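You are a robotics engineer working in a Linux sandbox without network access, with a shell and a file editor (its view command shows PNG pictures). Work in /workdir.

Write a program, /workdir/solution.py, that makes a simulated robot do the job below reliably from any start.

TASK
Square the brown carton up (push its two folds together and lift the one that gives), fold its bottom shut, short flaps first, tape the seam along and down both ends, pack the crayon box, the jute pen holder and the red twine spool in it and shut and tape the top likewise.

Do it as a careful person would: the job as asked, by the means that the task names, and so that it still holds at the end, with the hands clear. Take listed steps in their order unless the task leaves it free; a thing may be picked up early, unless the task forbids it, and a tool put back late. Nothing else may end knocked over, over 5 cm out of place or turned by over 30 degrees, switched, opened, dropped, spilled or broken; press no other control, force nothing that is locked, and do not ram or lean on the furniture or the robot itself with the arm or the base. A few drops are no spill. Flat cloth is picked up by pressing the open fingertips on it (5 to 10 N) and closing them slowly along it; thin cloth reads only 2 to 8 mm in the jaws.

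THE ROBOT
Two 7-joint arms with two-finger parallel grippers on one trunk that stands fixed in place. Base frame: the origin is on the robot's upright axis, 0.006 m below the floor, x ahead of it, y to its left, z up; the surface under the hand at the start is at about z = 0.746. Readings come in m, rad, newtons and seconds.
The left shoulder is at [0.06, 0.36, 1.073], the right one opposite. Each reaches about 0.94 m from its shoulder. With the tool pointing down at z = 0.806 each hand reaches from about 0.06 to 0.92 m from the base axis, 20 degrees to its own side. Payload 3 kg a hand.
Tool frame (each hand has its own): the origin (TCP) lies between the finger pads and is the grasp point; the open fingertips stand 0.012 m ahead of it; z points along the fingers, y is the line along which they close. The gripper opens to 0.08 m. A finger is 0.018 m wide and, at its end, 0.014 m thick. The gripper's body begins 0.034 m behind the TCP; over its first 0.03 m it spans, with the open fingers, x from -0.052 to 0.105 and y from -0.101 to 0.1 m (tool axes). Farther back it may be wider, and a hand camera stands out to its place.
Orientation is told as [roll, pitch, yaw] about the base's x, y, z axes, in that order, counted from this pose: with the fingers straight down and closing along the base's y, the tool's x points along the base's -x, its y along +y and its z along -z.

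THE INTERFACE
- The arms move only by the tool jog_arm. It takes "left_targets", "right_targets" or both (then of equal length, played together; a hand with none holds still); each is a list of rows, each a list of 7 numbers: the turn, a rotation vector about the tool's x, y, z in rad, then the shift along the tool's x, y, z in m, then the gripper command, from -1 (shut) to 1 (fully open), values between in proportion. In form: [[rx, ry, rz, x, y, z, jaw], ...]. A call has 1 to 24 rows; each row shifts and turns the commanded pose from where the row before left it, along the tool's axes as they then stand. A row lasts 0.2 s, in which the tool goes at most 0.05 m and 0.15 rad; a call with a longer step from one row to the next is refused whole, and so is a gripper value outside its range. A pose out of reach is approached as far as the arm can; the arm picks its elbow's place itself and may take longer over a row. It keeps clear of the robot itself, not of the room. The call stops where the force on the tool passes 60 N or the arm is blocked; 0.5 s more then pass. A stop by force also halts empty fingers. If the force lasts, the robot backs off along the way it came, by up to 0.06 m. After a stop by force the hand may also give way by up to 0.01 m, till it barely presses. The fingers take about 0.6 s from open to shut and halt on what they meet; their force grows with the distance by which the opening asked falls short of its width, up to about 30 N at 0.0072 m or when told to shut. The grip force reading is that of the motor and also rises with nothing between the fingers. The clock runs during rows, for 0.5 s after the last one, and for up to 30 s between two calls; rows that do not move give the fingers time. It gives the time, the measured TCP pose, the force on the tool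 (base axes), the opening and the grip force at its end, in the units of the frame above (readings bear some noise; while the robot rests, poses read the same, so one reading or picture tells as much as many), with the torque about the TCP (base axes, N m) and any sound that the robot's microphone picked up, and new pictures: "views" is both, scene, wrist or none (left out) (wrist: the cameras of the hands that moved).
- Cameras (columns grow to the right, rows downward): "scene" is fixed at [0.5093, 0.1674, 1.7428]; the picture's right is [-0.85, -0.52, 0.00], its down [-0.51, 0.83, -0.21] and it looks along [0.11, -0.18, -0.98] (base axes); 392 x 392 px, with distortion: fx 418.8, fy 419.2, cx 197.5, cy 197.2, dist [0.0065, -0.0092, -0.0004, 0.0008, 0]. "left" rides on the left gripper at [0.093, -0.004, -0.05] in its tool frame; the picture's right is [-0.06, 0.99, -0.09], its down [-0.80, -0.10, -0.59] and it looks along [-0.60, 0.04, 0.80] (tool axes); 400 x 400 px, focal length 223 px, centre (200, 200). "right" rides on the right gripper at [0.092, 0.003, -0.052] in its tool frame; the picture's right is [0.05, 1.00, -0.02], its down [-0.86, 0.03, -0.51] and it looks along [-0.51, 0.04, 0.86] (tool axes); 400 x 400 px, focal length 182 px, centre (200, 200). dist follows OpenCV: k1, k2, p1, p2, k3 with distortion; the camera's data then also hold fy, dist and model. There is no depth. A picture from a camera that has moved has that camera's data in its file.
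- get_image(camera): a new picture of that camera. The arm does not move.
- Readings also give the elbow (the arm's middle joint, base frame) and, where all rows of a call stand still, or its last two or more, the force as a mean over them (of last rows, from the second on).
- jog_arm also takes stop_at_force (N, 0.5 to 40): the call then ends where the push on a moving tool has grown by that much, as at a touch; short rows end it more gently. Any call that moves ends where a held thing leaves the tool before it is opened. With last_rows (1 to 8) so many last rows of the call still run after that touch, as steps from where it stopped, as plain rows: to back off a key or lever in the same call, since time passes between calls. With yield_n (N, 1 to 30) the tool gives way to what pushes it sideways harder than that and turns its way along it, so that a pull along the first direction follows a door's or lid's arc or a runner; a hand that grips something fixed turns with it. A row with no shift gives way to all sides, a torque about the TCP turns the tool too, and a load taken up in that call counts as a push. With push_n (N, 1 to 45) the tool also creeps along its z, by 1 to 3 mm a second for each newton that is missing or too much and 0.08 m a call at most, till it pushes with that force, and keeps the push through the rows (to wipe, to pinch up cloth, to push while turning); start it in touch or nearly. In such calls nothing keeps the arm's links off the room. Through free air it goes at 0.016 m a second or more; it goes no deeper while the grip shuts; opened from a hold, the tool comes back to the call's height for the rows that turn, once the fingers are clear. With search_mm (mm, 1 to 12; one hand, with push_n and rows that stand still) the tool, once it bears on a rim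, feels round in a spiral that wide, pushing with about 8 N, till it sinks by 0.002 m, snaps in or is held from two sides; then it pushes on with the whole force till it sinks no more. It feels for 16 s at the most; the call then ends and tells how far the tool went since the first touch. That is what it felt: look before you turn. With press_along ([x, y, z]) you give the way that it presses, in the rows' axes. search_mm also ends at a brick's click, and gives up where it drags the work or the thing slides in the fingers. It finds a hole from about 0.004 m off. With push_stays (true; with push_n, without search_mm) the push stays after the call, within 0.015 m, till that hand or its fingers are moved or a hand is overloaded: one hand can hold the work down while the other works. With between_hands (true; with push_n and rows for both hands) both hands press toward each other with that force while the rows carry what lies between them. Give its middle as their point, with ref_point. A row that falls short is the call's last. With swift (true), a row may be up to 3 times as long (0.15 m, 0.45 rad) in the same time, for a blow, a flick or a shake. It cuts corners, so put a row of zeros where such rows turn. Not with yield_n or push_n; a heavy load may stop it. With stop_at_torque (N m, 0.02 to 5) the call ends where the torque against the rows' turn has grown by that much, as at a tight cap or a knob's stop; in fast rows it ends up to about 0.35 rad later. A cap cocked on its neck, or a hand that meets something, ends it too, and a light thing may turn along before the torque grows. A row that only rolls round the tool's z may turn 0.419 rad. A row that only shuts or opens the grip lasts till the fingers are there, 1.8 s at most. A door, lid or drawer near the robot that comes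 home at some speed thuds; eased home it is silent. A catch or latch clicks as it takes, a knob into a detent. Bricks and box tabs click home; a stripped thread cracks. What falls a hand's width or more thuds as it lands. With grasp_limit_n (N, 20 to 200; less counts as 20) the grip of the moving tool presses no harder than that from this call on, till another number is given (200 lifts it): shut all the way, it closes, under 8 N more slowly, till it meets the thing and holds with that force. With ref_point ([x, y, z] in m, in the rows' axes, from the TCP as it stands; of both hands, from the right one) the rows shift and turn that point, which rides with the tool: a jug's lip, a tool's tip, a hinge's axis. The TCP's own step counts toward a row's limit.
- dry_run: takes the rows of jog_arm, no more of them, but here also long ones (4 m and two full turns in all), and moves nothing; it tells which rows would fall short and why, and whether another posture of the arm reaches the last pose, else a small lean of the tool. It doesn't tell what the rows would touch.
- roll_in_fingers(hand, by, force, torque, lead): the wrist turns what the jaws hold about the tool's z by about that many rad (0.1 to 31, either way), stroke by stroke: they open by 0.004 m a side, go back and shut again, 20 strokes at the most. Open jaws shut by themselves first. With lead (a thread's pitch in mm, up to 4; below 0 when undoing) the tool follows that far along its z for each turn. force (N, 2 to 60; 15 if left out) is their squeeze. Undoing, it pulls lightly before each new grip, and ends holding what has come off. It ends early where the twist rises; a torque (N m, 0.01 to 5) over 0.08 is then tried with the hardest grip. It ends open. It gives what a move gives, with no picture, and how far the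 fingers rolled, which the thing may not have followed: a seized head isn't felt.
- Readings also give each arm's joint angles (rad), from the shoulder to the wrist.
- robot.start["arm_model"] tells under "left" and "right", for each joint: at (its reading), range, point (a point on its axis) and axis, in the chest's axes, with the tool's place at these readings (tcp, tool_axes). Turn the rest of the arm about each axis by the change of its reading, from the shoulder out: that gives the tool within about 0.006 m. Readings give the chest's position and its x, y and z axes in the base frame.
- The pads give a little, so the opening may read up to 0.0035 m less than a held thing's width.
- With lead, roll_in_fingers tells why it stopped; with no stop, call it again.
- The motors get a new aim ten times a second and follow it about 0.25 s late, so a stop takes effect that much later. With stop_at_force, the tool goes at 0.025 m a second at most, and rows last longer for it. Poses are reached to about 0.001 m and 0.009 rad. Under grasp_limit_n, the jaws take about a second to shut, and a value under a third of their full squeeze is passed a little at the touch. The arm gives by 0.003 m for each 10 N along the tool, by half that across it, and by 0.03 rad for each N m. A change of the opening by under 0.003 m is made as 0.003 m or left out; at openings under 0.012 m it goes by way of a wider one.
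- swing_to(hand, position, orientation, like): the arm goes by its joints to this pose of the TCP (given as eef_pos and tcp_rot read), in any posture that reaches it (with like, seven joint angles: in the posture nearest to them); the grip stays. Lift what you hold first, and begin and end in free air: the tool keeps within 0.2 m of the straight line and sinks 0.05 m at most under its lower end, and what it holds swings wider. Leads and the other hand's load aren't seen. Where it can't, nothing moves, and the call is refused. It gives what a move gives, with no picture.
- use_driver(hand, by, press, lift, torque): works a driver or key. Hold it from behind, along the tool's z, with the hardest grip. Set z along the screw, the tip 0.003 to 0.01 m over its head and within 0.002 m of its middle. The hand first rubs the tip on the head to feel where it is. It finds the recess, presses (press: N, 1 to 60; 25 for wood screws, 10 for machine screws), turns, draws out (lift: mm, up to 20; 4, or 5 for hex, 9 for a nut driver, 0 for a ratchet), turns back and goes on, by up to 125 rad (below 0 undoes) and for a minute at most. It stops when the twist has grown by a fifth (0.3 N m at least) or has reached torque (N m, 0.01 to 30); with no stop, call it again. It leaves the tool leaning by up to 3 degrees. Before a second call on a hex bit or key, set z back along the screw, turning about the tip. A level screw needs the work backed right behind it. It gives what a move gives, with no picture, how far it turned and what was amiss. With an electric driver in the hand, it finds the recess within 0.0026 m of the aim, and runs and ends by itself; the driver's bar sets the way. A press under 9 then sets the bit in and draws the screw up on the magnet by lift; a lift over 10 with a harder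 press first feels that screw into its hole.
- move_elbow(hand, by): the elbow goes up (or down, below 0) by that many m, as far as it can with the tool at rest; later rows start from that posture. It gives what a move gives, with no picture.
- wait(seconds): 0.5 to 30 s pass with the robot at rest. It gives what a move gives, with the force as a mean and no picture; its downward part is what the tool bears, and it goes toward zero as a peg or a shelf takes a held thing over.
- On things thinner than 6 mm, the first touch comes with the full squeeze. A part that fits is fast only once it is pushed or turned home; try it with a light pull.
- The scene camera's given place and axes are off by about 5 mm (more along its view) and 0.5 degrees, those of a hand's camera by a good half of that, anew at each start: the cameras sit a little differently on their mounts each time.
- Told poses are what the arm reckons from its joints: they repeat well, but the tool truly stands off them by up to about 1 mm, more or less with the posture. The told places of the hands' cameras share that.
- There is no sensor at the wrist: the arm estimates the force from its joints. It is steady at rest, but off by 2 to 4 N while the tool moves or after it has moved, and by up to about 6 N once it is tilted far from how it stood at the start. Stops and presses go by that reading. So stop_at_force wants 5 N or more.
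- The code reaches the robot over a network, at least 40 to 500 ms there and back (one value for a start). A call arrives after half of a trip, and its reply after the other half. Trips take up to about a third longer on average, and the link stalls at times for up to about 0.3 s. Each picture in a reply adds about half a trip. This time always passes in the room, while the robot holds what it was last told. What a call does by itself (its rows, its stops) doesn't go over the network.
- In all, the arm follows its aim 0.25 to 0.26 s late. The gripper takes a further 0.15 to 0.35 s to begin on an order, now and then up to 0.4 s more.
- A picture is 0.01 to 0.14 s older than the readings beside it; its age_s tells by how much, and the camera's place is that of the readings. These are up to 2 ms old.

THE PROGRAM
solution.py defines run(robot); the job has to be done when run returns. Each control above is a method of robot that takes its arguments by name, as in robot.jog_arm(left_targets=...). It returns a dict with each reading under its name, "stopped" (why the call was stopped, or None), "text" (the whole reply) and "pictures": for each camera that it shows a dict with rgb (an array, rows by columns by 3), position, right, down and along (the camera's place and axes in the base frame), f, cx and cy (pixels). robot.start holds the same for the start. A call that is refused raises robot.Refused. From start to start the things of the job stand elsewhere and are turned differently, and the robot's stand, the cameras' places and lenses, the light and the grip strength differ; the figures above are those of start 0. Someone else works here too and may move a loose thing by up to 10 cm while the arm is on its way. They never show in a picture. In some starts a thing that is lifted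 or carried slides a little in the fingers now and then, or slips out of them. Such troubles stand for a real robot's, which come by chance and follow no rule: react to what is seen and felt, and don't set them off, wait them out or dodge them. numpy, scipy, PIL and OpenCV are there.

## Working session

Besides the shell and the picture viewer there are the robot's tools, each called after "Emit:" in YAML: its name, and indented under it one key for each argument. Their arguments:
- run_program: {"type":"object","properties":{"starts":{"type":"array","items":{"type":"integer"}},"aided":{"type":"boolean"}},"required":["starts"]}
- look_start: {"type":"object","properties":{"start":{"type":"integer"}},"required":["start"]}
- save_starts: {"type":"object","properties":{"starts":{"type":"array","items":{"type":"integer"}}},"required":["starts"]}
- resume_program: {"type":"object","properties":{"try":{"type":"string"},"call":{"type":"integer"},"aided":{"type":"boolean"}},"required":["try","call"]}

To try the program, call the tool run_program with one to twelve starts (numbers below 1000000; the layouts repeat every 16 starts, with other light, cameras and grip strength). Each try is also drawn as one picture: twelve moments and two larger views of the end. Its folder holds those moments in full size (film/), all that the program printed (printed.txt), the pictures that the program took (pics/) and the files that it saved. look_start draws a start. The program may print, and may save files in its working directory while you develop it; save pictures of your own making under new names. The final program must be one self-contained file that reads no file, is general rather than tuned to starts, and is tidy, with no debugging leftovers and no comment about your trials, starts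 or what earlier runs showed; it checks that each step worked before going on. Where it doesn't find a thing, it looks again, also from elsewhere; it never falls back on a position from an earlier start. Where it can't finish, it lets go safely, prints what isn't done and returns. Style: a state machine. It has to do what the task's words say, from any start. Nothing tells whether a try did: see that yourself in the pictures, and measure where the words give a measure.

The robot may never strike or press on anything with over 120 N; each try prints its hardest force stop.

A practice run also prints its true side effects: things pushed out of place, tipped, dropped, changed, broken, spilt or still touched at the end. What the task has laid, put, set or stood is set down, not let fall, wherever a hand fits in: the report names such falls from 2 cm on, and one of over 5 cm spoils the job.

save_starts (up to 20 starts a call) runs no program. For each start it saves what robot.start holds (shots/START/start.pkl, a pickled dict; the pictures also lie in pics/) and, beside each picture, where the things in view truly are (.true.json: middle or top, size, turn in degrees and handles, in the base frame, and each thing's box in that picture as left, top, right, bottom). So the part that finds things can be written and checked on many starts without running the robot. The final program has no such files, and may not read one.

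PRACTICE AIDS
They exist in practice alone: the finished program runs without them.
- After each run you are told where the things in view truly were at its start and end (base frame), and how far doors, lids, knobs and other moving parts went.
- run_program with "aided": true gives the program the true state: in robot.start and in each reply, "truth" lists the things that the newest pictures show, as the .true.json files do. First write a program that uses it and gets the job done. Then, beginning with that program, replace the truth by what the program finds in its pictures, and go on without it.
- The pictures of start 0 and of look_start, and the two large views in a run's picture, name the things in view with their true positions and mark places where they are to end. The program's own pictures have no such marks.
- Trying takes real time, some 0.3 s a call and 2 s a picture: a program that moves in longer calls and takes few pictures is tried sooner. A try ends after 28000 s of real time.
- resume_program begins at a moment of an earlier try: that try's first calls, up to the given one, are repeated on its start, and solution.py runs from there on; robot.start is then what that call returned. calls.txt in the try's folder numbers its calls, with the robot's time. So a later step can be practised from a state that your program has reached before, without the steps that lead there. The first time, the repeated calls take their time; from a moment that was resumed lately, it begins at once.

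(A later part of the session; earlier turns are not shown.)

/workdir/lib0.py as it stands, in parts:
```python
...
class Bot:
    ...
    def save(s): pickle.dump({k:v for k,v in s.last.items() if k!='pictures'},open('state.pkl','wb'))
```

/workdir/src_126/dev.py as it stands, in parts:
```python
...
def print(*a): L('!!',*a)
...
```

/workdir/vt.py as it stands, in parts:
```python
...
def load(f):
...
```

```bash
cd /workdir && cat src/g_job.py
```

```text
ROLLER, LEG, FAR_PITCH, NEAR_PITCH = vec(GUN_GRIP - GUN_ROLLER[0], GUN_ROLLER[1], 0), 0.044, -36, 66


class Job:
    """The job as a state machine: each state is a method that does one step, checks it and gives the next state."""

    def __init__(self, robot):
        self.hands, self.room = Hands(robot), Room()
        self.carton = self.gun_home = self.held = self.lost = None
        self.taped, self.setbacks = set(), Counter()
        self.lookouts = cycle([(0.36, 0.27, 1.2), (0.4, 0.22, 1.14), (0.32, 0.32, 1.15)])

    # Looking

    def rest(self, place, height, bearings=(130, -130)):
        """Both hands go to either side above a place, and give their views of it."""
        poses = {hand: Frame(place.point + 0.2 * outward + height * Z, leaning(outward, 5, outward), OPEN)
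                 for hand, outward in zip(HANDS, (toward(place.yaw + angle) for angle in bearings))}
        with suppress(Shortfall):
            self.hands.move({hand: [pose] for hand, pose in poses.items()})
        for hand, pose in poses.items():
            self.hands.relax(hand, pose)
        self.hands.trail.clear()
        return [self.hands.view(hand) for hand in HANDS]

    def stand_back(self):
        """Raises the hands out of the scene camera's way, to another place each time."""
        x, y, z = next(self.lookouts)
        self.hands.both(lambda side: [Frame((x, side * y, z), DOWN, OPEN)])
        self.hands.trail.clear()

    def make_way(self, hand):
        """Takes the other hand out of this one's way."""
        other, side = next(pair for pair in HANDS.items() if pair[0] != hand)
        aside = 0.27 + (max(side * self.carton.place.point[1], 0) if self.carton else 0)
        self.hands.one(other, Frame((0.35, side * aside, 1.08), self.hands.aim[other].axes))

    def see_flat(self):
        room = self.room
        views = self.rest(Place(room.flat.point, room.flat.yaw / 2), 0.3)
        score, place = search(views, FLAT, room.flat, square_grid(0.13, 0.13, 0.012), 0.012, 45, 5)[0]
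        if score < 0.25:
            raise Setback("the flat carton is not where it was")
        shift, room.flat = place.distance(room.flat), place
        return shift

    def see_carton(self, views=None, **expected):
        """Looks at the carton, from other sides too if it shows poorly, and takes the best look."""
        carton, looks = replace(self.carton, **expected), []
        for bearings, sure in (((130, -130), 0.26), ((90, -90), 0.24), ((160, -50), 0.21)):
            looks.append(carton.fitted(views or self.rest(carton.place, 0.34 if carton.upright else 0.4, bearings)))
            score, seen = max(looks, key=lambda look: look[0])
            if score > sure:
                self.carton = seen
                return seen
            views = None
        raise Setback("the carton does not stand as it should")

    def see_thing(self, thing, span=0.13):
        """Looks for a thing near where it was, from where its hand is, and tells whether it is there."""
        views = [self.hands.view(thing.hand)]
        shifts = square_grid(span, span, 0.008)
        near = thing.find(views, thing.place, square_grid(0.016, 0.016, 0.008), 0.008)
        far = thing.find(views, thing.place, shifts[self.room.clearance(thing.place.world(shifts), thing) > 0.015], 0.008)
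        there = near[0] > 0.8 * thing.sure
        moved = far[0] > max(thing.sure, near[0] + 0.08 * there)
        if there or moved:
            place, thing.sizes = polish(views, thing.shape, (far if moved else near)[1], type(thing).sizes, thing.slack)
            thing.place = Place(place.point, place.yaw if thing.period else thing.place.yaw)
        return there or moved

    def seek(self, forms, views, near=None, beside=None):
        """The score, place and form of the best match on the table, near a place or else where beside(spots) > 0."""
        room, step = self.room, 0.024 if forms[0] is self.room.gun else 0.012
        bodies = [room.leaflet.world(LEAFLET[:, :3]), *(thing.hull() for thing in room.others(forms[0]))]
        for view, body in product(views, bodies + ([self.carton.hull()] if self.carton else [])):
            view.hide(body)
        middle = near or room.table.moved(0.28)
        shifts = square_grid(0.17, 0.17, step) if near else square_grid(0.29, TABLE_HALF, step)
        free = room.clearance(middle.world(shifts), forms[0]) > 0.015
        if beside:
            free &= beside(middle.world(shifts)) > 0
        return max(((*form.find(views, middle, shifts[free], step), form) for form in forms), key=lambda found: found[0])

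    def look_down(self, place):
        """Two views of a place from the nearer hand, turned two ways."""
        hand = self.room.nearer_hand(place.point)
        self.make_way(hand)
        spot = self.room.lookout(hand, place.point)
        self.hands.one(hand, Frame(spot, tool_axes(-Z, self.hands.aim[hand].axes[:, 0]), OPEN))
        for camera in (HANDS[hand] * Y, -X):
            self.hands.one(hand, Frame(spot, tool_axes(-Z, camera), OPEN))
            yield self.hands.view(hand)

    def hunt(self, thing):
        """Looks for a thing where it was last and then all over the table, and gives it as it lies, if it is found."""
        forms, tried = [thing, *thing.tumbles()], []
        place = Place((*thing.place.point[:2], self.room.table.point[2]))
        for _ in range(4):
            if tried:
                self.stand_back()
                views = [View(self.hands.picture("scene")), *map(self.hands.view, HANDS)]
                place = self.seek(forms, views, beside=lambda spots: np.linalg.norm(spots[:, None] - tried, axis=2).min(1) - 0.06)[1]
            tried.append(place.point)
            views = list(self.look_down(place))
            self.room.follow_leaflet(views)
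            score, place, form = self.seek(forms, views, near=place)
            self.hands.trail.clear()
            if score > form.sure:
                thing.place = form.place = place
                return form
        return None

    # Getting ready

    def survey(self):
        self.room = room = Room()
        hands, start = self.hands, self.hands.robot.start
        self.stand_back()
        views = [View(hands.picture("scene"))]
        for hand in HANDS:
            picture = hands.picture(hand)
            hands.mount_error[hand] = mount_error([(View(start["pictures"][hand]), hands.pose(hand, start)),
                                                   (View(picture), hands.pose(hand))])
            views.append(View(picture, hands.pose(hand), hands.mount_error[hand]))
        score, flat = search(views, FLAT, Place((0.58, 0, 0.74)), square_grid(0.24, 0.62, 0.024), 0.024, 72, 8, 20)[0]
        views += self.rest(Place(flat.point, bearing(flat.point)), 0.36)
        near = square_grid(0.03, 0.03, 0.006)
        score, flat = max((search(views[1:], FLAT, flat.moved(z=z), near, 0.006, 6, 2, 1)[0]
                           for z in np.arange(-0.03, 0.031, 0.004)), key=lambda pair: pair[0])
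        if score < 0.25:
            raise Setback("the flat carton is not to be seen")
        room.flat = flat
        front = Place(flat.point, bearing(flat.point)).moved(-0.2)
        room.table = search(views, TABLE, front, square_grid(0.2, 0.3, 0.03), 0.03, 36, 4, 20)[0][1]
        room.leaflet = search(views, LEAFLET, room.table.moved(0.42), square_grid(0.18, 0.36, 0.024), 0.024, 42, 7, 20)[0][1]
        for thing in room.loose:
            score, thing.place, _ = self.seek([thing], views, beside=room.from_flat)
            if score < 0.6 * thing.sure and self.hunt(thing) is not thing:
                raise Setback(f"the {thing.name} is not to be seen")
        return self.feel_table

    def feel_table(self):
        hands, room = self.hands, self.room
        self.stand_back()
        hand, spot = room.bare_spot()
        pose = Frame(spot + TIP * Z, DOWN, 0.02)
        hands.one(hand, pose.shifted(0.2 * Z), pose.shifted(0.015 * Z))
        if not hands.one(hand, pose.shifted(-0.015 * Z), step=0.0006, stop_at_force=6):
            raise Setback("the table is not where it was seen")
        room.set_height(hands.pose(hand).point[2] - TIP)
        hands.one(hand, pose.shifted(0.25 * Z))
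        self.gun_home = room.gun.place
        room.choose_work_place()
        return self.make_room

    def make_room(self):
        room = self.room
        for thing in (room.gun, room.holder, room.spool, room.box):
            if room.in_the_way(thing):
                self.park(thing)
                if room.in_the_way(thing):
                    raise Setback(f"there is no room for the {thing.name}")
                return self.make_room
        return self.slide

    def slide(self):
        """The hands slide the flat carton by its folds to where it is squared."""
        room = self.room
        if self.see_flat() > 0.03:
            return self.make_room
        if room.flat.near(room.squaring, 0.012, 3):
            return self.square
        used, x, way = next(room.slides())
        if len(used) == 1:
            self.make_way(used[0])

        def hold(side, off, height):
            axes = leaning(side * Y, 7, -X)
            return Frame(vec(x, side * (FLAT_HALF + off), height) - axes @ (0, side * OPEN / 2, TIP), axes, OPEN)

        def through(*stations, **pace):
            self.hands.move({hand: [carried(place, hold(HANDS[hand], *how)) for place, *how in stations] for hand in used}, **pace)

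        through((way[0], 0.008, 0.13), (way[0], 0.008, 0.025))
        through((way[0], 0.008, 0.002), (way[0], -0.004, 0.002), step=0.005)
        through(*((place, -0.004, 0.002) for place in way[1:]), (way[-1], 0.008, 0.006), (way[-1], 0.008, 0.1),
                step=0.015, spin=0.08)
        room.flat = way[-1]
        return self.slide

    # Picking and placing

    def clearance(self, points, thing):
        return np.minimum(self.room.clearance(points, thing), self.carton.distance(points) if self.carton else 1)

    def from_carton(self, hand, pose):
        """The room between the carton and a hand with its forearm, also on the way down past a flap that hangs over."""
        if not self.carton:
            return 1
        centres, radii = hand_balls(pose)
        free = self.carton.distance(np.array([centres, centres + 0.04 * Z])) - radii
        return min(free.min(), self.carton.distance(self.room.forearm(hand, pose)).min() - 0.08)

    def hand_clearance(self, pose, thing):
        centres, radii = hand_balls(pose)
        free = self.room.clearance(centres, thing) - radii
        return min(free.min(), self.room.wrist_room(pose.at(z=-WRIST)), self.from_carton(thing.hand, pose))

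    def leeway(self, pose, thing):
        """What a hand has to spare in a pose, of room and of reach."""
        return min(self.hand_clearance(pose, thing), 0.785 - self.room.stretch(thing.hand, pose.at(z=-WRIST)))

    def parking(self, thing, *grips):
        """The best place to set a thing down with these grips that keeps the arm off the carton, and to fetch it from."""
        def lack(place):
            later = max((self.leeway(carried(place, grip), thing) for grip in thing.working_grips()), default=0)
            return -min(0, later, *(self.from_carton(thing.hand, carried(place, grip)) for grip in grips))

        return min(self.room.parkings(thing, grips), key=lambda choice: choice[0] + 3 * lack(choice[1]))[1]

    def choose_grip(self, thing, grips):
        """The grip, if any, that has room and comes most easily to the thing's hand."""
        def cost(grip):
            pose = carried(thing.place, grip)
            return 30 * max(0.015 - self.hand_clearance(pose, thing), 0) + (twist(thing.hand, pose.axes) / 250) ** 2 + grip.axes[2, 2]

        for grip in sorted(grips, key=cost):
            pose = carried(thing.place, grip)
            if self.leeway(pose, thing) > -0.015 and self.hands.reaches(thing.hand, pose.shifted(0.22 * Z), pose):
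                return grip
        return None

    def approach(self, thing, grips):
        """Brings the hand to just above a thing, looking at it twice on the way, and gives the grip out of grips()."""
        hands, seen = self.hands, True
        for _ in range(4):
            grip = seen and self.choose_grip(thing, grips())
            if not grip:
                break
            hands.one(thing.hand, carried(thing.place, grip).shifted(0.22 * Z))
            hands.raise_elbow(thing.hand)
            hands.trail.clear()
            for height in (0.13, 0.05):
                was = thing.place
                hands.one(thing.hand, carried(was, grip).shifted(height * Z), step=0.025)
                seen = self.see_thing(thing)
                if not (seen and was.near(thing.place, 0.02, 15)):
                    break
            else:
                return grip
            hands.retrace()
        self.lost = self.lost or thing
        raise Setback(f"the {thing.name} is " + ("out of reach" if seen else "not where it was seen"))

    def take(self, thing, grips=None):
        hands, hand, grip = self.hands, thing.hand, self.approach(thing, grips or thing.grips)
        pose = carried(thing.place, grip)
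        if hands.one(hand, pose.shifted(0.04 * Z), pose, step=0.005, stop_at_force=8):
            self.lost = self.lost or thing
            raise Setback(f"the fingers met something on the way down to the {thing.name}")
        excess = hands.grip(hand, 0, grasp_limit_n=thing.squeeze) - thing.width
        if not -0.008 < excess < 0.008 + 0.03 * abs(grip.axes[2, 1]):  # a slanting grip is wider
            raise Setback(f"the fingers did not get the {thing.name}")
        self.held = thing
        return grip

    def put(self, pose, place, deeper=0.002):
        """Lowers what is held to a pose of the hand, or until it stands, and leaves it at that place."""
        hands, thing, hand = self.hands, self.held, self.held.hand
        if self.lost_hold():
            raise Setback(f"the {thing.name} has slipped out")
        hands.one(hand, pose.shifted(0.02 * Z, 0), step=0.02)
        hands.one(hand, pose.shifted(-deeper * Z, 0), step=0.003, stop_at_force=8)
        hands.grip(hand, hands.pose(hand).gap + 0.014)
        hands.trail.clear()
        self.held, thing.place = None, place
        if abs(pose.axes[2, 1]) > 0.3:  # a finger is under it
            hands.one(hand, hands.aim[hand].shifted(-0.08 * pose.axes[:, 2]), step=0.008)
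        hands.one(hand, hands.aim[hand].shifted(0.2 * Z), step=0.025)

    def park(self, thing, place=None):
        """Carries a thing out of the way, or to a place, as low as the others allow, and sets it down."""
        def merit(lift):
            steps = [step.moved(z=lift) for step in way]
            return min(0, *(self.hand_clearance(carried(step, grip), thing) for step in steps),
                       *(self.clearance(thing.hull(step), thing).min() - 0.012 for step in steps)) - 0.02 * lift

        self.make_way(thing.hand)
        grip = self.take(thing)
< truncated lines 291-553 >
...me(aside, pose.axes))

    def roller(self, x, z, pitch, y=0.0):
        """The right hand with the gun's roller x along the seam and z over it, the handle leaning back by pitch."""
        place = self.carton.place
        axes = tool_axes(place.left, Z * cos(pitch) - place.ahead * sin(pitch))
        return Frame(place.at(x, y, self.carton.top + z) - axes @ ROLLER, axes, 0)

    def roll(self, *stations, step=0.006):
        self.hands.one("right", *(self.roller(*station) for station in stations), step=step)
        if self.hands.pose("right").gap > self.held.width + 0.004:
            raise Setback("the tape gun has twisted in the fingers")

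    def press_roller(self, end, z, pitch):
        """Edges the roller toward an end wall until the wrist's torque shows that it presses firmly, and gives its x."""
        lever = -ROLLER @ (cos(pitch), sin(pitch), 0)

        def push_at(x):
            self.roll((end * x, z, pitch))
            return -end * self.carton.place.left @ self.hands.state["right_wrist_torque"] / lever

        x, touches, idle = 0.13, 0, push_at(0.132)
        while x > 0.107:
            x -= 0.001 if touches else 0.002
            push = push_at(x) - idle
            touches += push > 2
            if push > 5.5 or touches > 7:
                return end * x
        raise Setback("the roller does not meet the carton")

    def land_roller(self, x, pitch):
        """Lowers the roller onto the seam until it presses firmly, and gives its height."""
        idle = self.hands.force("right")[2]
        for z in np.linspace(0.007, 0.001, 5):
            self.roll((x, z, pitch), step=0.004)
            if self.hands.force("right")[2] - idle > 5.5:
                break
        return z

    def lay_leg(self, end, first, last, pitch):
        """Rolls tape along an end wall from one height to another, and gives the roller's x and the pitch.

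        If no tape is heard to run, it is done again with the gun pointing more squarely at the wall, so that it can
        press harder before it pries the fingers open."""
        for pitch in pitch - end * np.array([0, 9, 18]):
            self.hands.heard = ""
            x = self.press_roller(end, first, pitch)
            self.roll((x, last, pitch))
            if self.hands.heard.count("rip") > 1 or not self.hands.reaches("right", self.roller(end * 0.132, first, pitch - end * 9)):
                break
        return x, pitch

    def lay_strip(self):
        """Lays tape up the far end, along the seam and down the near end, and cuts it by tipping the blade in.

        The roller passes clear of the two edges, as it would catch on them."""
        place = self.carton.place
        cramped = 0.65 + 2.7 * place.local(self.room.SHOULDERS["right"])[1]
        self.hands.roll_upper_arm("right", least=cramped)  # keeps the forearm off the left hand
        self.hold_seam(Frame(place.at(-0.07, 0, self.carton.top + 0.002), tool_axes(-Z, -place.ahead), OPEN))
        self.roll((0.138, -LEG, -23), step=0.02)
        x, pitch = self.lay_leg(1, -LEG, -0.005, FAR_PITCH)
        self.roll((x + 0.004, 0, pitch), (x + 0.002, 0.018, -20), (x - 0.017, 0.018, -15), step=0.004)
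        z = self.land_roller(x - 0.018, -15)
        self.roll((0.08, z, 0), (0.045, z, 1))
        self.leave_seam()
        self.hands.roll_upper_arm("right", most=1 - 2.8 * cramped)  # keeps the shoulder off the gun's handle
        self.roll((-0.095, z, 10), (-0.1, 0.0035 + z / 2, 55), step=0.008)
        self.hold_seam(self.on_flap(1, 90, FLAP, 30, -0.008).shifted(0.04 * place.ahead))
        self.roll((-0.108, 0.0035 + z / 2, 55), (-0.112, 0.015, 55), (-0.13, 0.015, 60), step=0.003)
        x, _ = self.lay_leg(-1, -0.008, -LEG, NEAR_PITCH)
        self.hands.heard = ""
        self.roll((x, -LEG, 56), (x, -LEG, 46), (x, -LEG, 36))
        if "snap" not in self.hands.heard:
            self.roll((x + 0.003, -LEG, 28))
        self.carton = replace(self.carton, flaps=(90, 90, 90, 90), shut=True)
        self.roll((-0.15, -LEG, 36))

    def straighten_gun(self):
        """The left fingertips push the gun's plate back to where it was before it sagged in the right fingers."""
        hands, left, was, hanging = self.hands, self.carton.place.left, self.hands.aim["right"], self.roller(0, 0.08, 0)
        push = touching(leaning(left, 45, left), 0.02, hanging.at(-0.11, 0, 0.028), left)
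        hands.move({"left": [push.shifted(0.14 * left)], "right": [hanging]})
        hands.one("left", push.shifted(0.05 * left), push, push, step=0.008)
        hands.move({"left": [push.shifted(0.14 * left)], "right": [hanging, was]})

    def tape(self):
        hands, gun, place = self.hands, self.room.gun, self.carton.place
        if not place.near(self.room.work, 0.03, 10):
            return self.bring_back
        way_in = [Frame(place.at(-0.05, -0.3, 0.33), tool_axes(-Z, -place.ahead), 0), self.roller(0.02, 0.08, 0, -0.27)]
        hands.one("left", hands.aim["left"].shifted(0.12 * place.left))
        grip = self.take(gun, gun.working_grips)
        handle = hands.view("right").red_share()
        hands.one("right", hands.aim["right"].shifted(0.05 * Z), step=0.01)
        hands.one("right", hands.aim["right"].shifted(0.25 * Z), *way_in, self.roller(0.14, 0.08, -5))
        if hands.view("right").red_share() > 1.2 * handle:  # the handle has come nearer to the camera
            self.straighten_gun()
        way_back = len(hands.trail)
        try:
            self.lay_strip()
        except Setback as setback:
            if self.lost_hold():
                raise
            print(setback)
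            away = 0.03 * unit(hands.aim["right"].world(ROLLER) - place.at(z=self.carton.top - 0.1))
            with suppress(Setback):
                hands.one("right", hands.aim["right"].shifted(away), step=0.01)
        self.leave_seam()
        hands.one("right", hands.aim["right"].shifted(0.11 * Z))
        del hands.trail[way_back:]
        home = self.gun_home if self.carton.upright else gun.place
        hands.one("right", *way_in[::-1], carried(home, grip).shifted(0.28 * Z, 0))
        self.put(carried(home, grip), home)
        return self.check_tape

    def check_tape(self):
        place, top = self.carton.place, self.carton.top
        views = self.rest(place, top + 0.13, (160, -35)) + self.rest(place, top + 0.22)
        if self.see_carton(views, flaps=(90, 90, 90, 90), shut=True).tape_contrast(views).min() < 0.07:
            self.carton.shut = False
            raise Setback("the strip is not whole")
        self.taped.add(self.carton.side)
        self.setbacks.clear()
        return self.retrieve if self.lost else self.tidy_up if self.carton.upright else self.tip_on_end

    def gun_at_home(self):
        return self.lost is not self.room.gun and self.room.gun.place.near(self.gun_home, 0.025, 12)

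    def tidy_up(self):
        if not self.gun_at_home():
            self.park(self.room.gun, self.gun_home)

    # Packing

    def pack(self):
        """The crayon box is laid across the middle and the other two stand on it, clear of the short flaps' swing."""
        hands, room, place = self.hands, self.room, self.carton.place
        if not room.goods:
            return self.raise_long
        thing = room.goods[0]
        hand, side = thing.hand, HANDS[thing.hand]
        self.make_way(hand)
        grip = self.take(thing, thing.working_grips)
        y, z = 0.004 * side, BOARD
        if thing is not room.box:
            y = np.clip(place.local(room.box.place.point)[1], -0.008, 0.008)
            y += HANDS[room.spool.hand] * (0.031 if thing is room.spool else -0.031)
            z += room.box.sizes[2]
        goal = Place(place.at(0, y, z), place.yaw + side * 90 - bearing(grip.axes[:, 0]))
        pose = carried(goal, grip).shifted(0, 0)
        if thing is room.box:
            edge, tilt = goal.point - side * thing.sizes[0] * place.left, turn(place.ahead, side * 15)
            pose = Frame(edge + tilt @ (pose.point - edge), tilt @ pose.axes, 0)
        over_flaps = self.carton.top + FLAP + 0.015
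        hands.one(hand, hands.aim[hand].shifted(over_flaps * Z), pose.shifted((over_flaps - z) * Z), step=0.03)
        slant = side * (place.yaw - bearing(place.point - room.SHOULDERS[hand]))
        hands.roll_upper_arm(hand, least=(27 - slant) / 25, most=1.15)  # keeps the forearm off the near short flap
        self.put(pose, goal, z - 0.0015)
        if not self.see_thing(thing, 0.04):
            self.lost = thing
            return self.recover
        room.loose.remove(thing)
        self.see_carton()
        return self.pack

    # Setbacks

    def lost_hold(self):
        slipped = "left the tool" in (self.hands.state["stopped"] or "")
        return self.held and (slipped or self.hands.pose(self.held.hand).gap < self.held.width / 2)

    def let_go(self):
        """Takes the hands back out of the work, which also sets down what they hold where it was taken."""
        if self.lost_hold():
            self.lost = self.lost or self.held
            self.lost.place = Place((*self.hands.pose(self.held.hand).point[:2], self.room.table.point[2]))
            self.hands.trail.clear()
        self.hands.retrace()
        self.held = None
        for hand in HANDS:
            pose, clear = self.hands.aim[hand], self.hands.robot.start[hand + "_eef_pos"][2] - 0.05
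            with suppress(Setback):
                self.hands.one(hand, pose.shifted(max(clear - pose.point[2], 0) * Z))
        self.hands.trail.clear()

    def set_right(self, thing, form):
        """Takes a tumbled thing to a free place and lets it down on its foot."""
        def through(at, way, **pace):
            return self.hands.one(form.hand, *(self.room.within_reach(form.hand, carried(at, pose)) for pose in way), **pace)

        up, down = form.ways(self.take(form))
        place = self.parking(thing, down[0], down[-1])
        through(form.place, up, step=0.02, spin=0.1)
        through(place, down[:1], step=0.02, spin=0.1)
        if through(place, down[:-1], step=0.01, stop_at_force=20):
            raise Setback(f"the {thing.name} does not lie down")
        self.put(carried(place, down[-1]), place)

    def draw_near(self, form):
        """Drags a gun that lies out of reach a little way toward its home: by its handle, or else under the fingertips."""
        def merit(shift):
            return sum(min(0.02, *self.clearance(form.hull() + part, form), 0.02 + self.from_carton(hand, pose.shifted(part)))
                       for part in np.outer((0.25, 0.5, 0.75, 1), shift))

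        hands, hand = self.hands, form.hand
        grip = self.take(form, form.far_grips) if self.choose_grip(form, form.far_grips()) else self.approach(form, form.presses)
        homeward, pose = bearing(self.gun_home.point - form.place.point), carried(form.place, grip)
        pull = max((0.09 * toward(homeward + off) for off in (0, -25, 25, -50, 50)), key=merit)
        nearer = Place(form.place.point + pull, form.place.yaw)
        if self.held:
            return self.put(carried(nearer, grip), nearer)
        hands.one(hand, pose.shifted(0.012 * Z), step=0.01)
        if not hands.one(hand, hands.aim[hand].shifted(-0.022 * Z), step=0.001, stop_at_force=6):
            raise Setback(f"the fingertips did not meet the {form.name}")
        pose = hands.pose(hand).shifted(-0.004 * Z, grip.gap)
        hands.one(hand, pose, pose.shifted(pull), pose.shifted(pull + 0.02 * Z), step=0.006)
        hands.trail.clear()
        form.place = nearer
        hands.one(hand, pose.shifted(pull + 0.2 * Z))

    def retrieve(self):
        """Finds a thing that has slipped out or been moved, and sets it where it can be taken and is out of the way."""
        room, thing = self.room, self.lost
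        form = self.hunt(thing)
        if form is None:
            if thing is room.gun or not (self.carton and self.carton.catches(thing.place.point)):
                raise Setback(f"the {thing.name} is not to be seen")
            room.loose.remove(thing)
        else:
            if thing is not room.gun and room.stretch(thing.hand, thing.place.at(z=0.3)) > 0.78:
                thing.hand = form.hand = room.nearer_hand(thing.place.point)
            for other in filter(room.in_the_way, room.others(thing)):
                self.park(other)
            self.make_way(thing.hand)
            if not self.choose_grip(form, form.grips()):
                self.draw_near(form)
                return self.retrieve
            if form is not thing:
                self.set_right(thing, form)
                return self.retrieve
            if room.in_the_way(thing) or not self.choose_grip(thing, thing.working_grips()):
                self.park(thing)
        self.lost = None
        return self.recover

    def recover(self):
        """Looks how things stand and gives the state that goes on from there."""
        if self.room.work is None:
            return self.survey
        carton = self.carton and self.see_carton()
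        unchecked = carton and carton.shut and carton.side not in self.taped
        if self.lost and not (unchecked and self.setbacks["retrieve"] > 1):
            return self.retrieve
        if unchecked:
            return self.check_tape
        if carton is None:
            return self.make_room
        if carton.stance == "across":
            return self.turn_along if carton.short_level else self.square_again
        if carton.stance != "along":
            return self.stand_up if carton.stance == "lying" else self.set_upright
        if carton.shut:
            return self.tidy_up if carton.upright else self.tip_on_end
        if carton.upright and self.room.goods:
            return self.spread if max(carton.flaps[LONG]) > -35 else self.pack
        if min(carton.flaps[LONG]) < -20:
            return self.raise_long
        return self.fold_long if carton.short_level or min(carton.flaps[LONG]) > 25 else self.turn_across

    def run(self, state=None):
        state = state or self.survey
        for _ in range(100):
            state = state and self.step(state)
        done = {"squaring the carton": self.carton and self.carton.stance != "lying",
                "shutting and taping the bottom": "bottom" in self.taped,
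                **{f"packing the {thing.name}": False for thing in self.room.goods},
                "shutting and taping the top": "top" in self.taped,
                "putting the tape gun back": self.gun_home is None or self.gun_at_home()}
        print("Done." if all(done.values()) else "Not done: " + ", ".join(step for step in done if not done[step]))

    def step(self, state):
        try:
            return state()
        except Setback as setback:
            print(f"{state.__name__}: {setback}")
            self.setbacks[state.__name__] += 0.5 if self.lost_hold() else 1
            self.let_go()
            return self.recover if self.setbacks[state.__name__] < 4 else None


def run(robot):
    Job(robot).run()
```

```bash
cd /workdir && cat src/e_hands.py src/dev.py build.py x_sync.py; cat src/c_shapes.py | sed -n 1,98p
```

```text
class Setback(Exception):
    """A step did not go as it should."""


class Shortfall(Setback):
    """A hand did not get to its pose, though it met nothing."""


class Hands:
    """Moves the two hands through poses in the base frame and takes their pictures."""

    POSTURE = [0, 0, 0, 2.2, 0, 1.2, -0.5]

    def __init__(self, robot):
        self.robot, self.state = robot, robot.start
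        self.aim = {hand: self.pose(hand) for hand in HANDS}
        self.mount_error = dict.fromkeys(HANDS, np.zeros(3))
        self.heard, self.trail = "", []

    def pose(self, hand, state=None):
        state = state or self.state
        axes = Rotation.from_euler("xyz", state[hand + "_tcp_rot"]).as_matrix() @ DOWN
        return Frame(state[hand + "_eef_pos"], axes, state[hand + "_finger_gap"])

    def force(self, hand):
        return np.array(self.state[hand + "_wrist_force"])

    @staticmethod
    def row(start, end):
        spin = Rotation.from_matrix(start.axes.T @ end.axes).as_rotvec()
        jaw = 1 if end.gap is None else np.clip(2 * end.gap / OPEN - 1, -1, 1)
        return [*map(float, spin), *map(float, start.local(end.point)), float(jaw)]

    def steps(self, ways, step, spin):
        """Divides the hands' ways into equally many short steps."""
        poses = {hand: [self.aim[hand]] for hand in ways}
        for i in range(max(map(len, ways.values()))):
            legs = {hand: (poses[hand][-1], way[min(i, len(way) - 1)]) for hand, way in ways.items()}
            rows = {hand: np.array(self.row(*leg)) for hand, leg in legs.items()}
            count = 1 + int(max(max(np.linalg.norm(r[:3]) / spin, np.linalg.norm(r[3:6]) / step) for r in rows.values()))
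            for hand, (start, end) in legs.items():
                poses[hand] += [Frame(start.world(rows[hand][3:6] * k),
                                      start.axes @ Rotation.from_rotvec(rows[hand][:3] * k).as_matrix(),
                                      start.gap if end.gap is None else end.gap)
                                for k in np.arange(1, count + 1) / count]
        return poses

    def move(self, ways, step=0.04, spin=0.14, **options):
        """Runs the hands along their ways. With stop_at_force it tells whether they touched; other stops are setbacks."""
        for hand, way in ways.items():
            self.unwind(hand, way[0])
        poses = self.steps(ways, step, spin)
        for first in range(0, max(map(len, poses.values())) - 1, 24):
            part = {hand: poses[hand][first:first + 25] for hand in ways}
            rows = {hand + "_targets": [self.row(a, b) for a, b in zip(way, way[1:])] for hand, way in part.items()}
            self.state = self.robot.jog_arm(**rows, **options)
            lines = self.state["text"].splitlines()
            self.heard += " ".join(line for line in lines if line.startswith("heard"))
            stopped = self.state["stopped"] or next((line for line in lines if "leant on" in line), None)
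            self.aim.update({hand: way[-1] for hand, way in part.items()})
            astray = [hand for hand in ways if stopped or self.fell_short(hand)]
            for hand in HANDS if self.state["stopped"] else astray:
                self.aim[hand] = self.pose(hand).shifted(0, self.aim[hand].gap)
            for hand in astray:
                reached = np.argmin([np.linalg.norm(pose.point - self.aim[hand].point) for pose in part[hand]])
                part[hand] = part[hand][:reached + 1]
            self.trail.append(part)
            if stopped and "as much as was asked" in stopped:
                return True
            if astray:
                raise Setback(stopped) if stopped else Shortfall(f"the {astray[0]} hand fell short")
        return False

    def unwind(self, hand, goal):
        """Before a long roll, turns the wrist to the middle of its range, so that it goes the right way round."""
        now = self.aim[hand]
        first, last = (wrap(bearing(pose.axes[:, 0]) - HANDS[hand] * 130) for pose in (now, goal))
        if max(now.axes[2, 2], goal.axes[2, 2]) < -0.6 and first * last < -1 and abs(first - last) > 160:
            self.one(hand, Frame(now.point, turn(Z, -first) @ now.axes))

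    def retrace(self):
        """Goes back along the way that the hands came since the trail was last cleared."""
        trail, self.trail = self.trail, []
        for part in trail[::-1]:
            with suppress(Setback):
                self.move({hand: way[::-1] for hand, way in part.items()})
        self.trail = []

    def fell_short(self, hand):
        miss = np.array(self.row(self.pose(hand), self.aim[hand]))
        give = 0.007 + 0.0007 * np.linalg.norm(self.force(hand))
        return np.linalg.norm(miss[3:6]) > give or np.linalg.norm(miss[:3]) > 0.1

    def one(self, hand, *way, **options):
        return self.move({hand: way}, **options)

    def both(self, way_of, **options):
        """Moves both hands along way_of(side), side being 1 for the left hand and -1 for the right."""
        return self.move({hand: way_of(side) for hand, side in HANDS.items()}, **options)

    def grip(self, hand, gap, **options):
        """Opens or shuts the fingers and gives the opening that they reach."""
        self.one(hand, *[self.aim[hand].shifted(0, gap)] * 3, **options)
        return self.pose(hand).gap

    def reaches(self, hand, *way):
        rows = [self.row(a, b) for a, b in zip((self.aim[hand], *way), way)]
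        return "fall short" not in self.robot.dry_run(**{hand + "_targets": rows})["text"]

    def relax(self, hand, pose, posture=POSTURE):
        """Brings a hand that is in free air to a pose, with the arm as near as it gets to a posture."""
        angles = Rotation.from_matrix(pose.axes @ DOWN).as_euler("xyz")
        try:
            self.state = self.robot.swing_to(hand=hand, position=pose.point.tolist(), orientation=angles.tolist(),
                                             like=list(map(float, posture)))
        except self.robot.Refused:
            return
        self.aim[hand] = pose.shifted(0, self.aim[hand].gap)
        if self.fell_short(hand):
            self.aim[hand] = self.pose(hand).shifted(0, self.aim[hand].gap)

    def raise_elbow(self, hand):
        """Brings in an elbow that has swung out to the side."""
        with suppress(self.robot.Refused):
            self.state = self.robot.move_elbow(hand=hand, by=0.1)
            self.aim[hand] = self.pose(hand).shifted(0, self.aim[hand].gap)

    def roll_upper_arm(self, hand, least=-np.pi, most=np.pi):
        """Rolls the upper arm to within these angles (rad, outward), in short swings so that the hand hardly moves."""
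        for _ in range(4):
            joints = np.array(self.state[hand + "_joint angles"])
            lack = np.clip(joints[2], least, most) - joints[2]
            if abs(lack) > 0.1:
                self.relax(hand, self.aim[hand], joints + np.clip(lack, -0.35, 0.35) * vec(-0.8, 0, 1, 0, -0.5, 0, 0))

    def picture(self, camera):
        return self.robot.get_image(camera=camera)["pictures"][camera]

    def view(self, hand):
        return View(self.picture(hand), self.pose(hand), self.mount_error[hand])


def leaning(outward, lean, camera):
    """Fingers down, the wrist leaning toward `outward` by so many degrees."""
    return turn(np.cross(Z, outward), lean) @ tool_axes(-Z, camera)


def touching(axes, gap, point, normal, fingers=(-1, 1)):
    """The pose in which the given fingertips stand over a point and just touch the plane through it."""
    tips = np.array([(x, side * y, TIP) for side in fingers for x in (-0.009, 0.009)
                     for y in (gap / 2, gap / 2 + 0.014)]) @ axes.T
    middle = tips.mean(0)
    return Frame(point - middle + normal * ((middle - tips) @ normal).max(), axes, gap)




# ---------------- DEV ONLY ----------------
import pickle, base64, zlib, traceback, sys, io
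np.set_printoptions(precision=3, suppress=True, linewidth=170)
_log=open('log.txt','w')
def L(*a): _log.write(' '.join(map(str,a))+'\n'); _log.flush()
def print(*a): L('!!',*a)
I=lambda v:','.join(str(int(round(x))) for x in v)
class Spy:
    def __init__(s,r,n): s.r=r; s.n=n; s.start=r.start; s.Refused=r.Refused; s.T={}; s.fresh=set(); s.note(r.start); s.pics=[]; s.job=None; s.state='x'
    def note(s,r):
        t=r.get('truth') or []
        if isinstance(t,dict): t=t['things']
        if t: s.T.update({x['name'].replace('brown carton ',''):x for x in t})
    def __getattr__(s,k):
        f=getattr(s.r,k)
        def g(**a):
            s.n+=1; r=f(**a); s.note(r)
            if 'left_elbow' in r: open('joints.txt','a').write(f"{s.n} {r['left_joint angles']} {r['left_elbow']} {r['right_joint angles']} {r['right_elbow']}\n")
            if k=='dry_run' and 'fall short' in r['text']: L('   dry',r['text'][:170])
            if k=='get_image':
                c=a['camera']; h=s.job.hands; t=None if c=='scene' else (h.pose(c).point,h.pose(c).axes,h.pose(c).gap,h.mount_error[c])
                pickle.dump((s.state,c,r['pictures'][c],t,dict(s.T)),open(f'p{s.n:03d}.pkl','wb'))
            return r
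        return g
    def truth(s,new=False):
        o=sorted([''.join(w[0] for w in n.split()[:2]).upper()+f"={t['now']:.0f}" for n,t in s.T.items() if 'now' in t and abs(t['now'])>0.5 and n not in('back wall','right wall')],key=lambda x:x[1]+x[0])
        old,s.old=s.__dict__.get('old',[]),list(o)
        if new: o=[x for x in o if x not in old and abs(int(x[3:]))>2]
        for n in('brown carton','back wall','red tape gun','crayon box','red twine spool','jute pen holder','carton leaflet'):
            t=s.T.get(n)
            if t:
                x=f"{n.split()[-1]}:{I(1000*np.array(t['centre']))}/{t.get('yaw') or 0:.0f}"+(f"/t{t['tilt']:.0f}" if t.get('tilt') else '')
                v=np.r_[1000*np.array(t['centre']),t.get('yaw') or 0,t.get('tilt') or 0]
                if abs(v-s.__dict__.get('o'+n,0)).max()>(3.5 if new else 1): o.append(x); s.__dict__['o'+n]=v
        return ' '.join(o)
P=lambda p:f'{I(p.point*1000)}/{p.yaw:.1f}'
class _Un(pickle.Unpickler):
    def persistent_load(s,k): return globals()[k]
class _Pk(pickle.Pickler):
    def persistent_id(s,o): return o.__name__ if isinstance(o,type) and globals().get(o.__name__) is o and o.__module__==Job.__module__ else None
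def run(robot):
    spy=Spy(robot,RESUME[0] if RESUME else 0)
    mv=Hands.move
    def move(h,ways,*a,**k):
        n=len(h.heard); r=None
        try: r=mv(h,ways,*a,**k); return r
        finally:
            f=sys._getframe(1)
            while f.f_code.co_name in('one','both','grip','through','roll','move'): f=f.f_back
            o=f'  {spy.n} {f.f_code.co_name}:{f.f_lineno}'
            for c in ways:
                p=h.pose(c); t=ways[c][-1]; o+=f" | {c[0]} {I(p.point*1000)} "+(f"e={I((p.point-t.point)*1000)} r={np.degrees(np.linalg.norm(h.row(p,t)[:3])):.0f} " if np.abs(np.array(h.row(p,t)[:6])*(.1,.1,.1,1,1,1)).max()>0.0025 else '')+f"F={I(h.force(c))} g={p.gap*1000:.0f}"+(f" T={np.array(h.state[c+'_wrist_torque'])@p.axes[:,2]:.2f}" if 0.018<p.gap<0.026 else '')
            L(o,h.heard[n:].replace('heard: ',''),(h.state['stopped'] or '').replace('stopped in ','').replace('the force on the tool ','')[:60],spy.truth(True),*[l for l in h.state['text'].splitlines() if not l.startswith(('t:','left','right','chest','heard','hardest','stop','truth','pic'))][:2])
    Hands.move=move
    def spyon(o,name,fmt):
        f=o[name] if isinstance(o,dict) else getattr(o,name)
        def g(*a,**k): r=f(*a,**k); L('  >',spy.n,name,fmt(r,*a)); return r
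        o.__setitem__(name,g) if isinstance(o,dict) else setattr(o,name,g)
    def cf(r,*a):
        c=r[1]; o=f'{r[0]:.2f} {c.stance} {P(c.place)} {c.flaps} skew {c.skew} moved {I(1000*a[0].place.local(c.place.point)[:2])}'
        if 'back wall' in spy.T and 'brown carton' in spy.T: o+=' err '+I(1000*(c.place.point-(np.array(spy.T['brown carton']['centre'])+spy.T['brown carton' if c.stance=='lying' else 'back wall']['centre'])/2)[:2])
        return o
    spyon(Carton,'fitted',cf)
    spyon(View,'red_share',lambda r,*a:f'{r:.3f}')
    spyon(Carton,'tape_contrast',lambda r,*a:I(r*100))
    spyon(Thing,'find',lambda r,*a:f'{a[0].name} {r[0]:.2f} {P(r[1])}')
    spyon(globals(),'polish',lambda r,*a:f'{P(r[0])} {np.round(r[1]*1000,1)}')
    spyon(Job,'hunt',lambda r,j,*a:r and f'{type(r).__name__} {P(r.place)}')
    spyon(Job,'see_flat',lambda r,j,*a:P(j.room.flat))
    spyon(Room,'choose_work_place',lambda r,m:f'work {P(m.work)} flat {P(m.flat)} table {P(m.table)} leaflet {P(m.leaflet)}')
    job=Job(spy); first=None
    if RESUME:
        name,d,hd=_Un(io.BytesIO(zlib.decompress(base64.b64decode(RESUME[1])))).load(); d['lost']=d.get('lost') or d.pop('dropped',None); job.__dict__.update(d); job.hands.__dict__.update(hd); first=getattr(job,name)
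    spy.job=job; st=Job.step
    def step(j,state):
        name=spy.state=state.__name__; L(f"== {spy.n} {name} t={j.hands.state['t']:.0f}",spy.truth())
        f=open(f's{spy.n:03d}_{name}.pkl','wb'); _Pk(f).dump((name,{k:v for k,v in j.__dict__.items() if k!='hands'},{k:v for k,v in j.hands.__dict__.items() if k not in('robot','state')})); f.close()
        if name in STOP and spy.n>(RESUME[0] if RESUME else 0): return None
        return st(j,state)
    Job.step=step
    try: job.run(first)
    except Exception: L('EXC',traceback.format_exc()[-900:])
    L('== end',spy.n,spy.truth())
"""build.py final | build.py [stop=a,b] [from=runs/X/sNNN_state.pkl]"""
import sys,glob,base64,zlib,os
o=dict(a.split('=') if '=' in a else (a,1) for a in sys.argv[1:])
s=''.join(open(f).read() for f in sorted(glob.glob('/workdir/src/?_*.py')))
if 'final' not in o:
    r=None
    if 'from' in o: f=glob.glob(o['from'])[0]; r=(int(os.path.basename(f)[1:4]),base64.b64encode(zlib.compress(open(f,'rb').read())).decode()); print(f)
    s+=open('/workdir/src/dev.py').read()+f"RESUME={r!r}\nSTOP={str(o.get('stop','')).split(',')!r}\n"
if 'x' in o: s+=open(o['x']).read()
open('/workdir/solution.py','w').write(s); compile(s,'solution.py','exec')
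_run0=Job.run
def _run(j,first=None):
    j.hands.aim={h:j.hands.pose(h) for h in HANDS}; j.hands.trail=[]
    j.lost=j.room.gun; j.lost.place=Place((*j.hands.pose('right').point[:2],j.room.table.point[2]))
    return _run0(j,j.recover)
Job.run=_run
TABLE_HALF, SILL = 0.615, 0.035
TABLE = edges([(0.6, -TABLE_HALF, 0), (0, -TABLE_HALF, 0), (0, TABLE_HALF, 0), (0.6, TABLE_HALF, 0)], 0.03)

LEAFLET_HALF, LEAFLET_LEAN, LEAFLET_DEPTH, LEAFLET_TOP = 0.21, 0.152, 0.193, 0.265
LEAFLET = np.vstack([
    edges([(0, -LEAFLET_HALF, 0.002), (0, LEAFLET_HALF, 0.002)], 0.02),
    edges([(0, LEAFLET_HALF, 0.002), (LEAFLET_LEAN, LEAFLET_HALF, LEAFLET_TOP),
           (LEAFLET_LEAN, -LEAFLET_HALF, LEAFLET_TOP), (0, -LEAFLET_HALF, 0.002)], 0.03),
    tinted(edges([(0.035, -0.19, 0.06), (0.035, 0.19, 0.06)], 0.03), busy=1)])

# The flat carton about its middle: the folds lie at either end of y, the slots between the flaps nearer the left one.
FLAT_HALF, FLAT_DEPTH, FOLD_GRIP = 0.185, 0.13, -0.04
FLAT = np.vstack([
    edges([(-0.128, 0.186, 0.004), (-FLAT_DEPTH, 0.036, 0.009), (-FLAT_DEPTH, -0.184, 0.01),
           (FLAT_DEPTH, -0.184, 0.01), (FLAT_DEPTH, 0.036, 0.009), (0.128, 0.186, 0.004)], 0.02, closed=True),
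    *(edges([(side * 0.06, 0.036, 0.009), (side * 0.12, 0.036, 0.009)], 0.012) for side in (-1, 1))])

# The tape gun about a point of its handle: x toward the roller, the roll on the side of y, its plate below.
GUN_GRIP, GUN_HUB, GUN_ROLLER = 0.008, vec(0.077, 0.026, 0.054), vec(0.184, -0.036, 0.054)
GUN_PLATE = edges([(0.185, -0.032, 0), (0.177, -0.044, 0), (0.008, -0.016, 0), (0.005, 0.038, 0), (0.104, 0.039, 0)], 0.015, True)
GUN_HANDLE = np.vstack([
    edges([(0.02, 0.011, 0.036), (-0.109, 0.011, 0.036), (-0.109, -0.011, 0.036), (0.02, -0.011, 0.036)], 0.015),
    tinted(edges([(-0.1, 0, 0.036), (0.015, 0, 0.036)], 0.012), red=1),
    tinted(edges([(-0.01, 0.04, 0.03), (-0.13, 0.04, 0.03), (-0.13, -0.04, 0.03), (0.02, -0.04, 0.03)], 0.04), red=-1)])
GUN = np.vstack([circle(GUN_HUB, 0.037, 18), circle(GUN_HUB, 0.053, 12), circle(GUN_ROLLER, 0.01, 4),
                 tinted(circle(GUN_HUB, 0.025, 8), red=1), GUN_HANDLE])
GUN_FROM_BELOW = np.vstack([
    GUN_PLATE, tinted(oblong(0.02, 0.12, -0.012, 0.022, 0, 0.02), red=-1, busy=-1),
    *(circle((*GUN_HUB[:2], 0.004), radius, 24)[2:11] for radius in (0.037, 0.053)),
    tinted(circle((*GUN_HUB[:2], 0.004), 0.027, 36)[6:13], red=1),
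    posed(GUN_HANDLE[GUN_HANDLE[:, 0] < 0], Frame(-0.01 * Z, np.eye(3)))])


def edgewise_shape(up):
    """The tape gun as seen from that bearing about its roll."""
    rims = np.vstack([circle((*GUN_HUB[:2], z), 0.053, 32) for z in (0.005, GUN_HUB[2])])
    x, y, z = GUN_ROLLER
    return np.vstack([
        GUN_PLATE[::2], rims[(rims[:, :3] - GUN_HUB) @ toward(up) > 0],
        edges([(x - 0.01, y, 0), (x + 0.01, y, 0), (x + 0.01, y, z), (x - 0.01, y, z)], 0.008),
        edges([(0.018, 0, 0.012), (-0.109, 0, 0.012), (-0.109, 0, 0.045), (0.018, 0, 0.045)], 0.012, closed=True),
        tinted(edges([(0.015, 0, 0.018), (-0.1, 0, 0.018), (-0.1, 0, 0.039), (0.015, 0, 0.039)], 0.014), red=1),
        tinted(edges([(-0.03, 0, -0.01), (-0.135, 0, -0.01), (-0.135, 0, 0.068), (-0.03, 0, 0.068)], 0.02), red=-1)])


def spool_shape(radius=0.0245, height=0.043):
    top = vec(0, 0, height)
    return np.vstack([
        circle(top * 0.9, radius, 16), circle(top * 0.1, radius, 8), circle(top, 0.008, 12),
        tinted(circle(top, 0.017, 6), red=1), tinted(circle(top * 0.15, 0.016, 8), red=1),
        tinted(circle(top, 0.003, 6), red=-1), tinted(circle(top, 0.045, 8), red=-1)])


def holder_shape(radius=0.028, height=0.071):
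    top = vec(0, 0, height)
    return np.vstack([
        circle(top, radius - 0.001, 12), circle(top, radius - 0.004, 16), circle(top * 0.03, radius, 8),
        tinted(circle(top, 0.014, 8), red=1), tinted(circle(top, 0.003, 6), red=1),
        tinted(circle(top * 0.05, 0.02, 6), red=-1), tinted(circle(top, radius + 0.007, 8), red=-1)])


def lying_shape(radius, height, red):
    """A spool (red) or a holder (not so) as seen from the side of its x."""
    def outline(margin, spacing):
        y, z = radius + margin, height + margin
        return edges([(0, -y, -margin), (0, y, -margin), (0, y, z), (0, -y, z)], spacing, closed=True)

    rims = np.vstack([circle((0, 0, z), radius, 16) for z in (0, height)])
    return np.vstack([rims[rims[:, 0] > 0.001], *(edges([(0, y, 0), (0, y, height)], 0.006) for y in (-radius, radius)),
                      tinted(outline(-0.012, 0.01), red=1.5 * red - 0.5, busy=1 - red), tinted(outline(0.014, 0.025), -1, -1),
                      tinted(circle((0, 0, height - 0.003), 0.012, 4), red=1)])


def box_shape(half_length=0.05, half_width=0.025, height=0.024):
    def outline(margin, z, spacing):
        return oblong(-half_length - margin, half_length + margin, -half_width - margin, half_width + margin, z, spacing)

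    return np.vstack([outline(0, height, 0.008), outline(0, 0, 0.025),
                      tinted(outline(-0.015, height, 0.012), red=-0.5, busy=1),
                      tinted(outline(0.025, height / 2, 0.03), busy=-1)])


PADS = np.vstack([edges([(0.0082, side * 0.042, 0.0105), (0.0082, side * 0.0495, 0.0105), (0.0082, side * 0.0495, -0.004),
                         (-0.0105, side * 0.0495, -0.004), (-0.0105, side * 0.043, -0.004)], 0.0015) for side in (-1, 1)])


def mount_error(shots):
    """How far a hand's camera sits off its told place (tool axes), from (view, tool) pairs of the open fingertips."""
    view, tool = shots[0]
    sight = tool_axes(tool.local(view.origin), Y)
    best = np.zeros(3)
    for step, count, blur in ((0.001, 9, 1), (0.0002, 5, 0)):
        line = np.arange(-count, count + 1) * step
        shifts = best + np.stack(np.meshgrid(line, line, 2 * line), -1).reshape(-1, 3) @ sight.T
        best = shifts[sum(match([view], PADS, tool, blur, shifts @ tool.axes.T) for view, tool in shots).argmax()]
    return -best
```

```bash
cd /workdir && python3 - <<'E'
from PIL import Image, ImageDraw
import json
d='runs/126_start1030/pics/'
n=['498_right','500_right','507_right','509_right','561_right','563_right']
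im=Image.new('RGB',(1200,800))
for i,k in enumerate(n):
    p=Image.open(d+k+'.png').convert('RGB'); ImageDraw.Draw(p).text((3,3),k,fill='yellow')
    im.paste(p,(400*(i%3),400*(i//3)))
    print(k, {a:b for a,b in json.load(open(d+k+'.json')).items() if a in('position','along','down')})
im.save('v/a.png')
E
```

```text
498_right {'position': [0.5103, -0.3671, 1.0945], 'down': [0.0362, 0.8435, 0.5358], 'along': [0.0143, 0.5356, -0.8443]}
500_right {'position': [0.4152, -0.2776, 1.0947], 'down': [0.8425, -0.0368, 0.5374], 'along': [0.5373, -0.0163, -0.8433]}
507_right {'position': [0.6835, -0.22, 0.9384], 'down': [0.5479, 0.642, 0.5363], 'along': [0.3427, 0.4126, -0.844]}
509_right {'position': [0.6837, -0.22, 0.8579], 'down': [0.548, 0.642, 0.5361], 'along': [0.3424, 0.4127, -0.8441]}
561_right {'position': [0.6826, -0.2215, 0.9378], 'down': [0.5422, 0.6488, 0.5339], 'along': [0.341, 0.4108, -0.8455]}
563_right {'position': [0.6872, -0.2166, 0.8578], 'down': [0.5427, 0.6486, 0.5337], 'along': [0.3409, 0.4107, -0.8456]}
```

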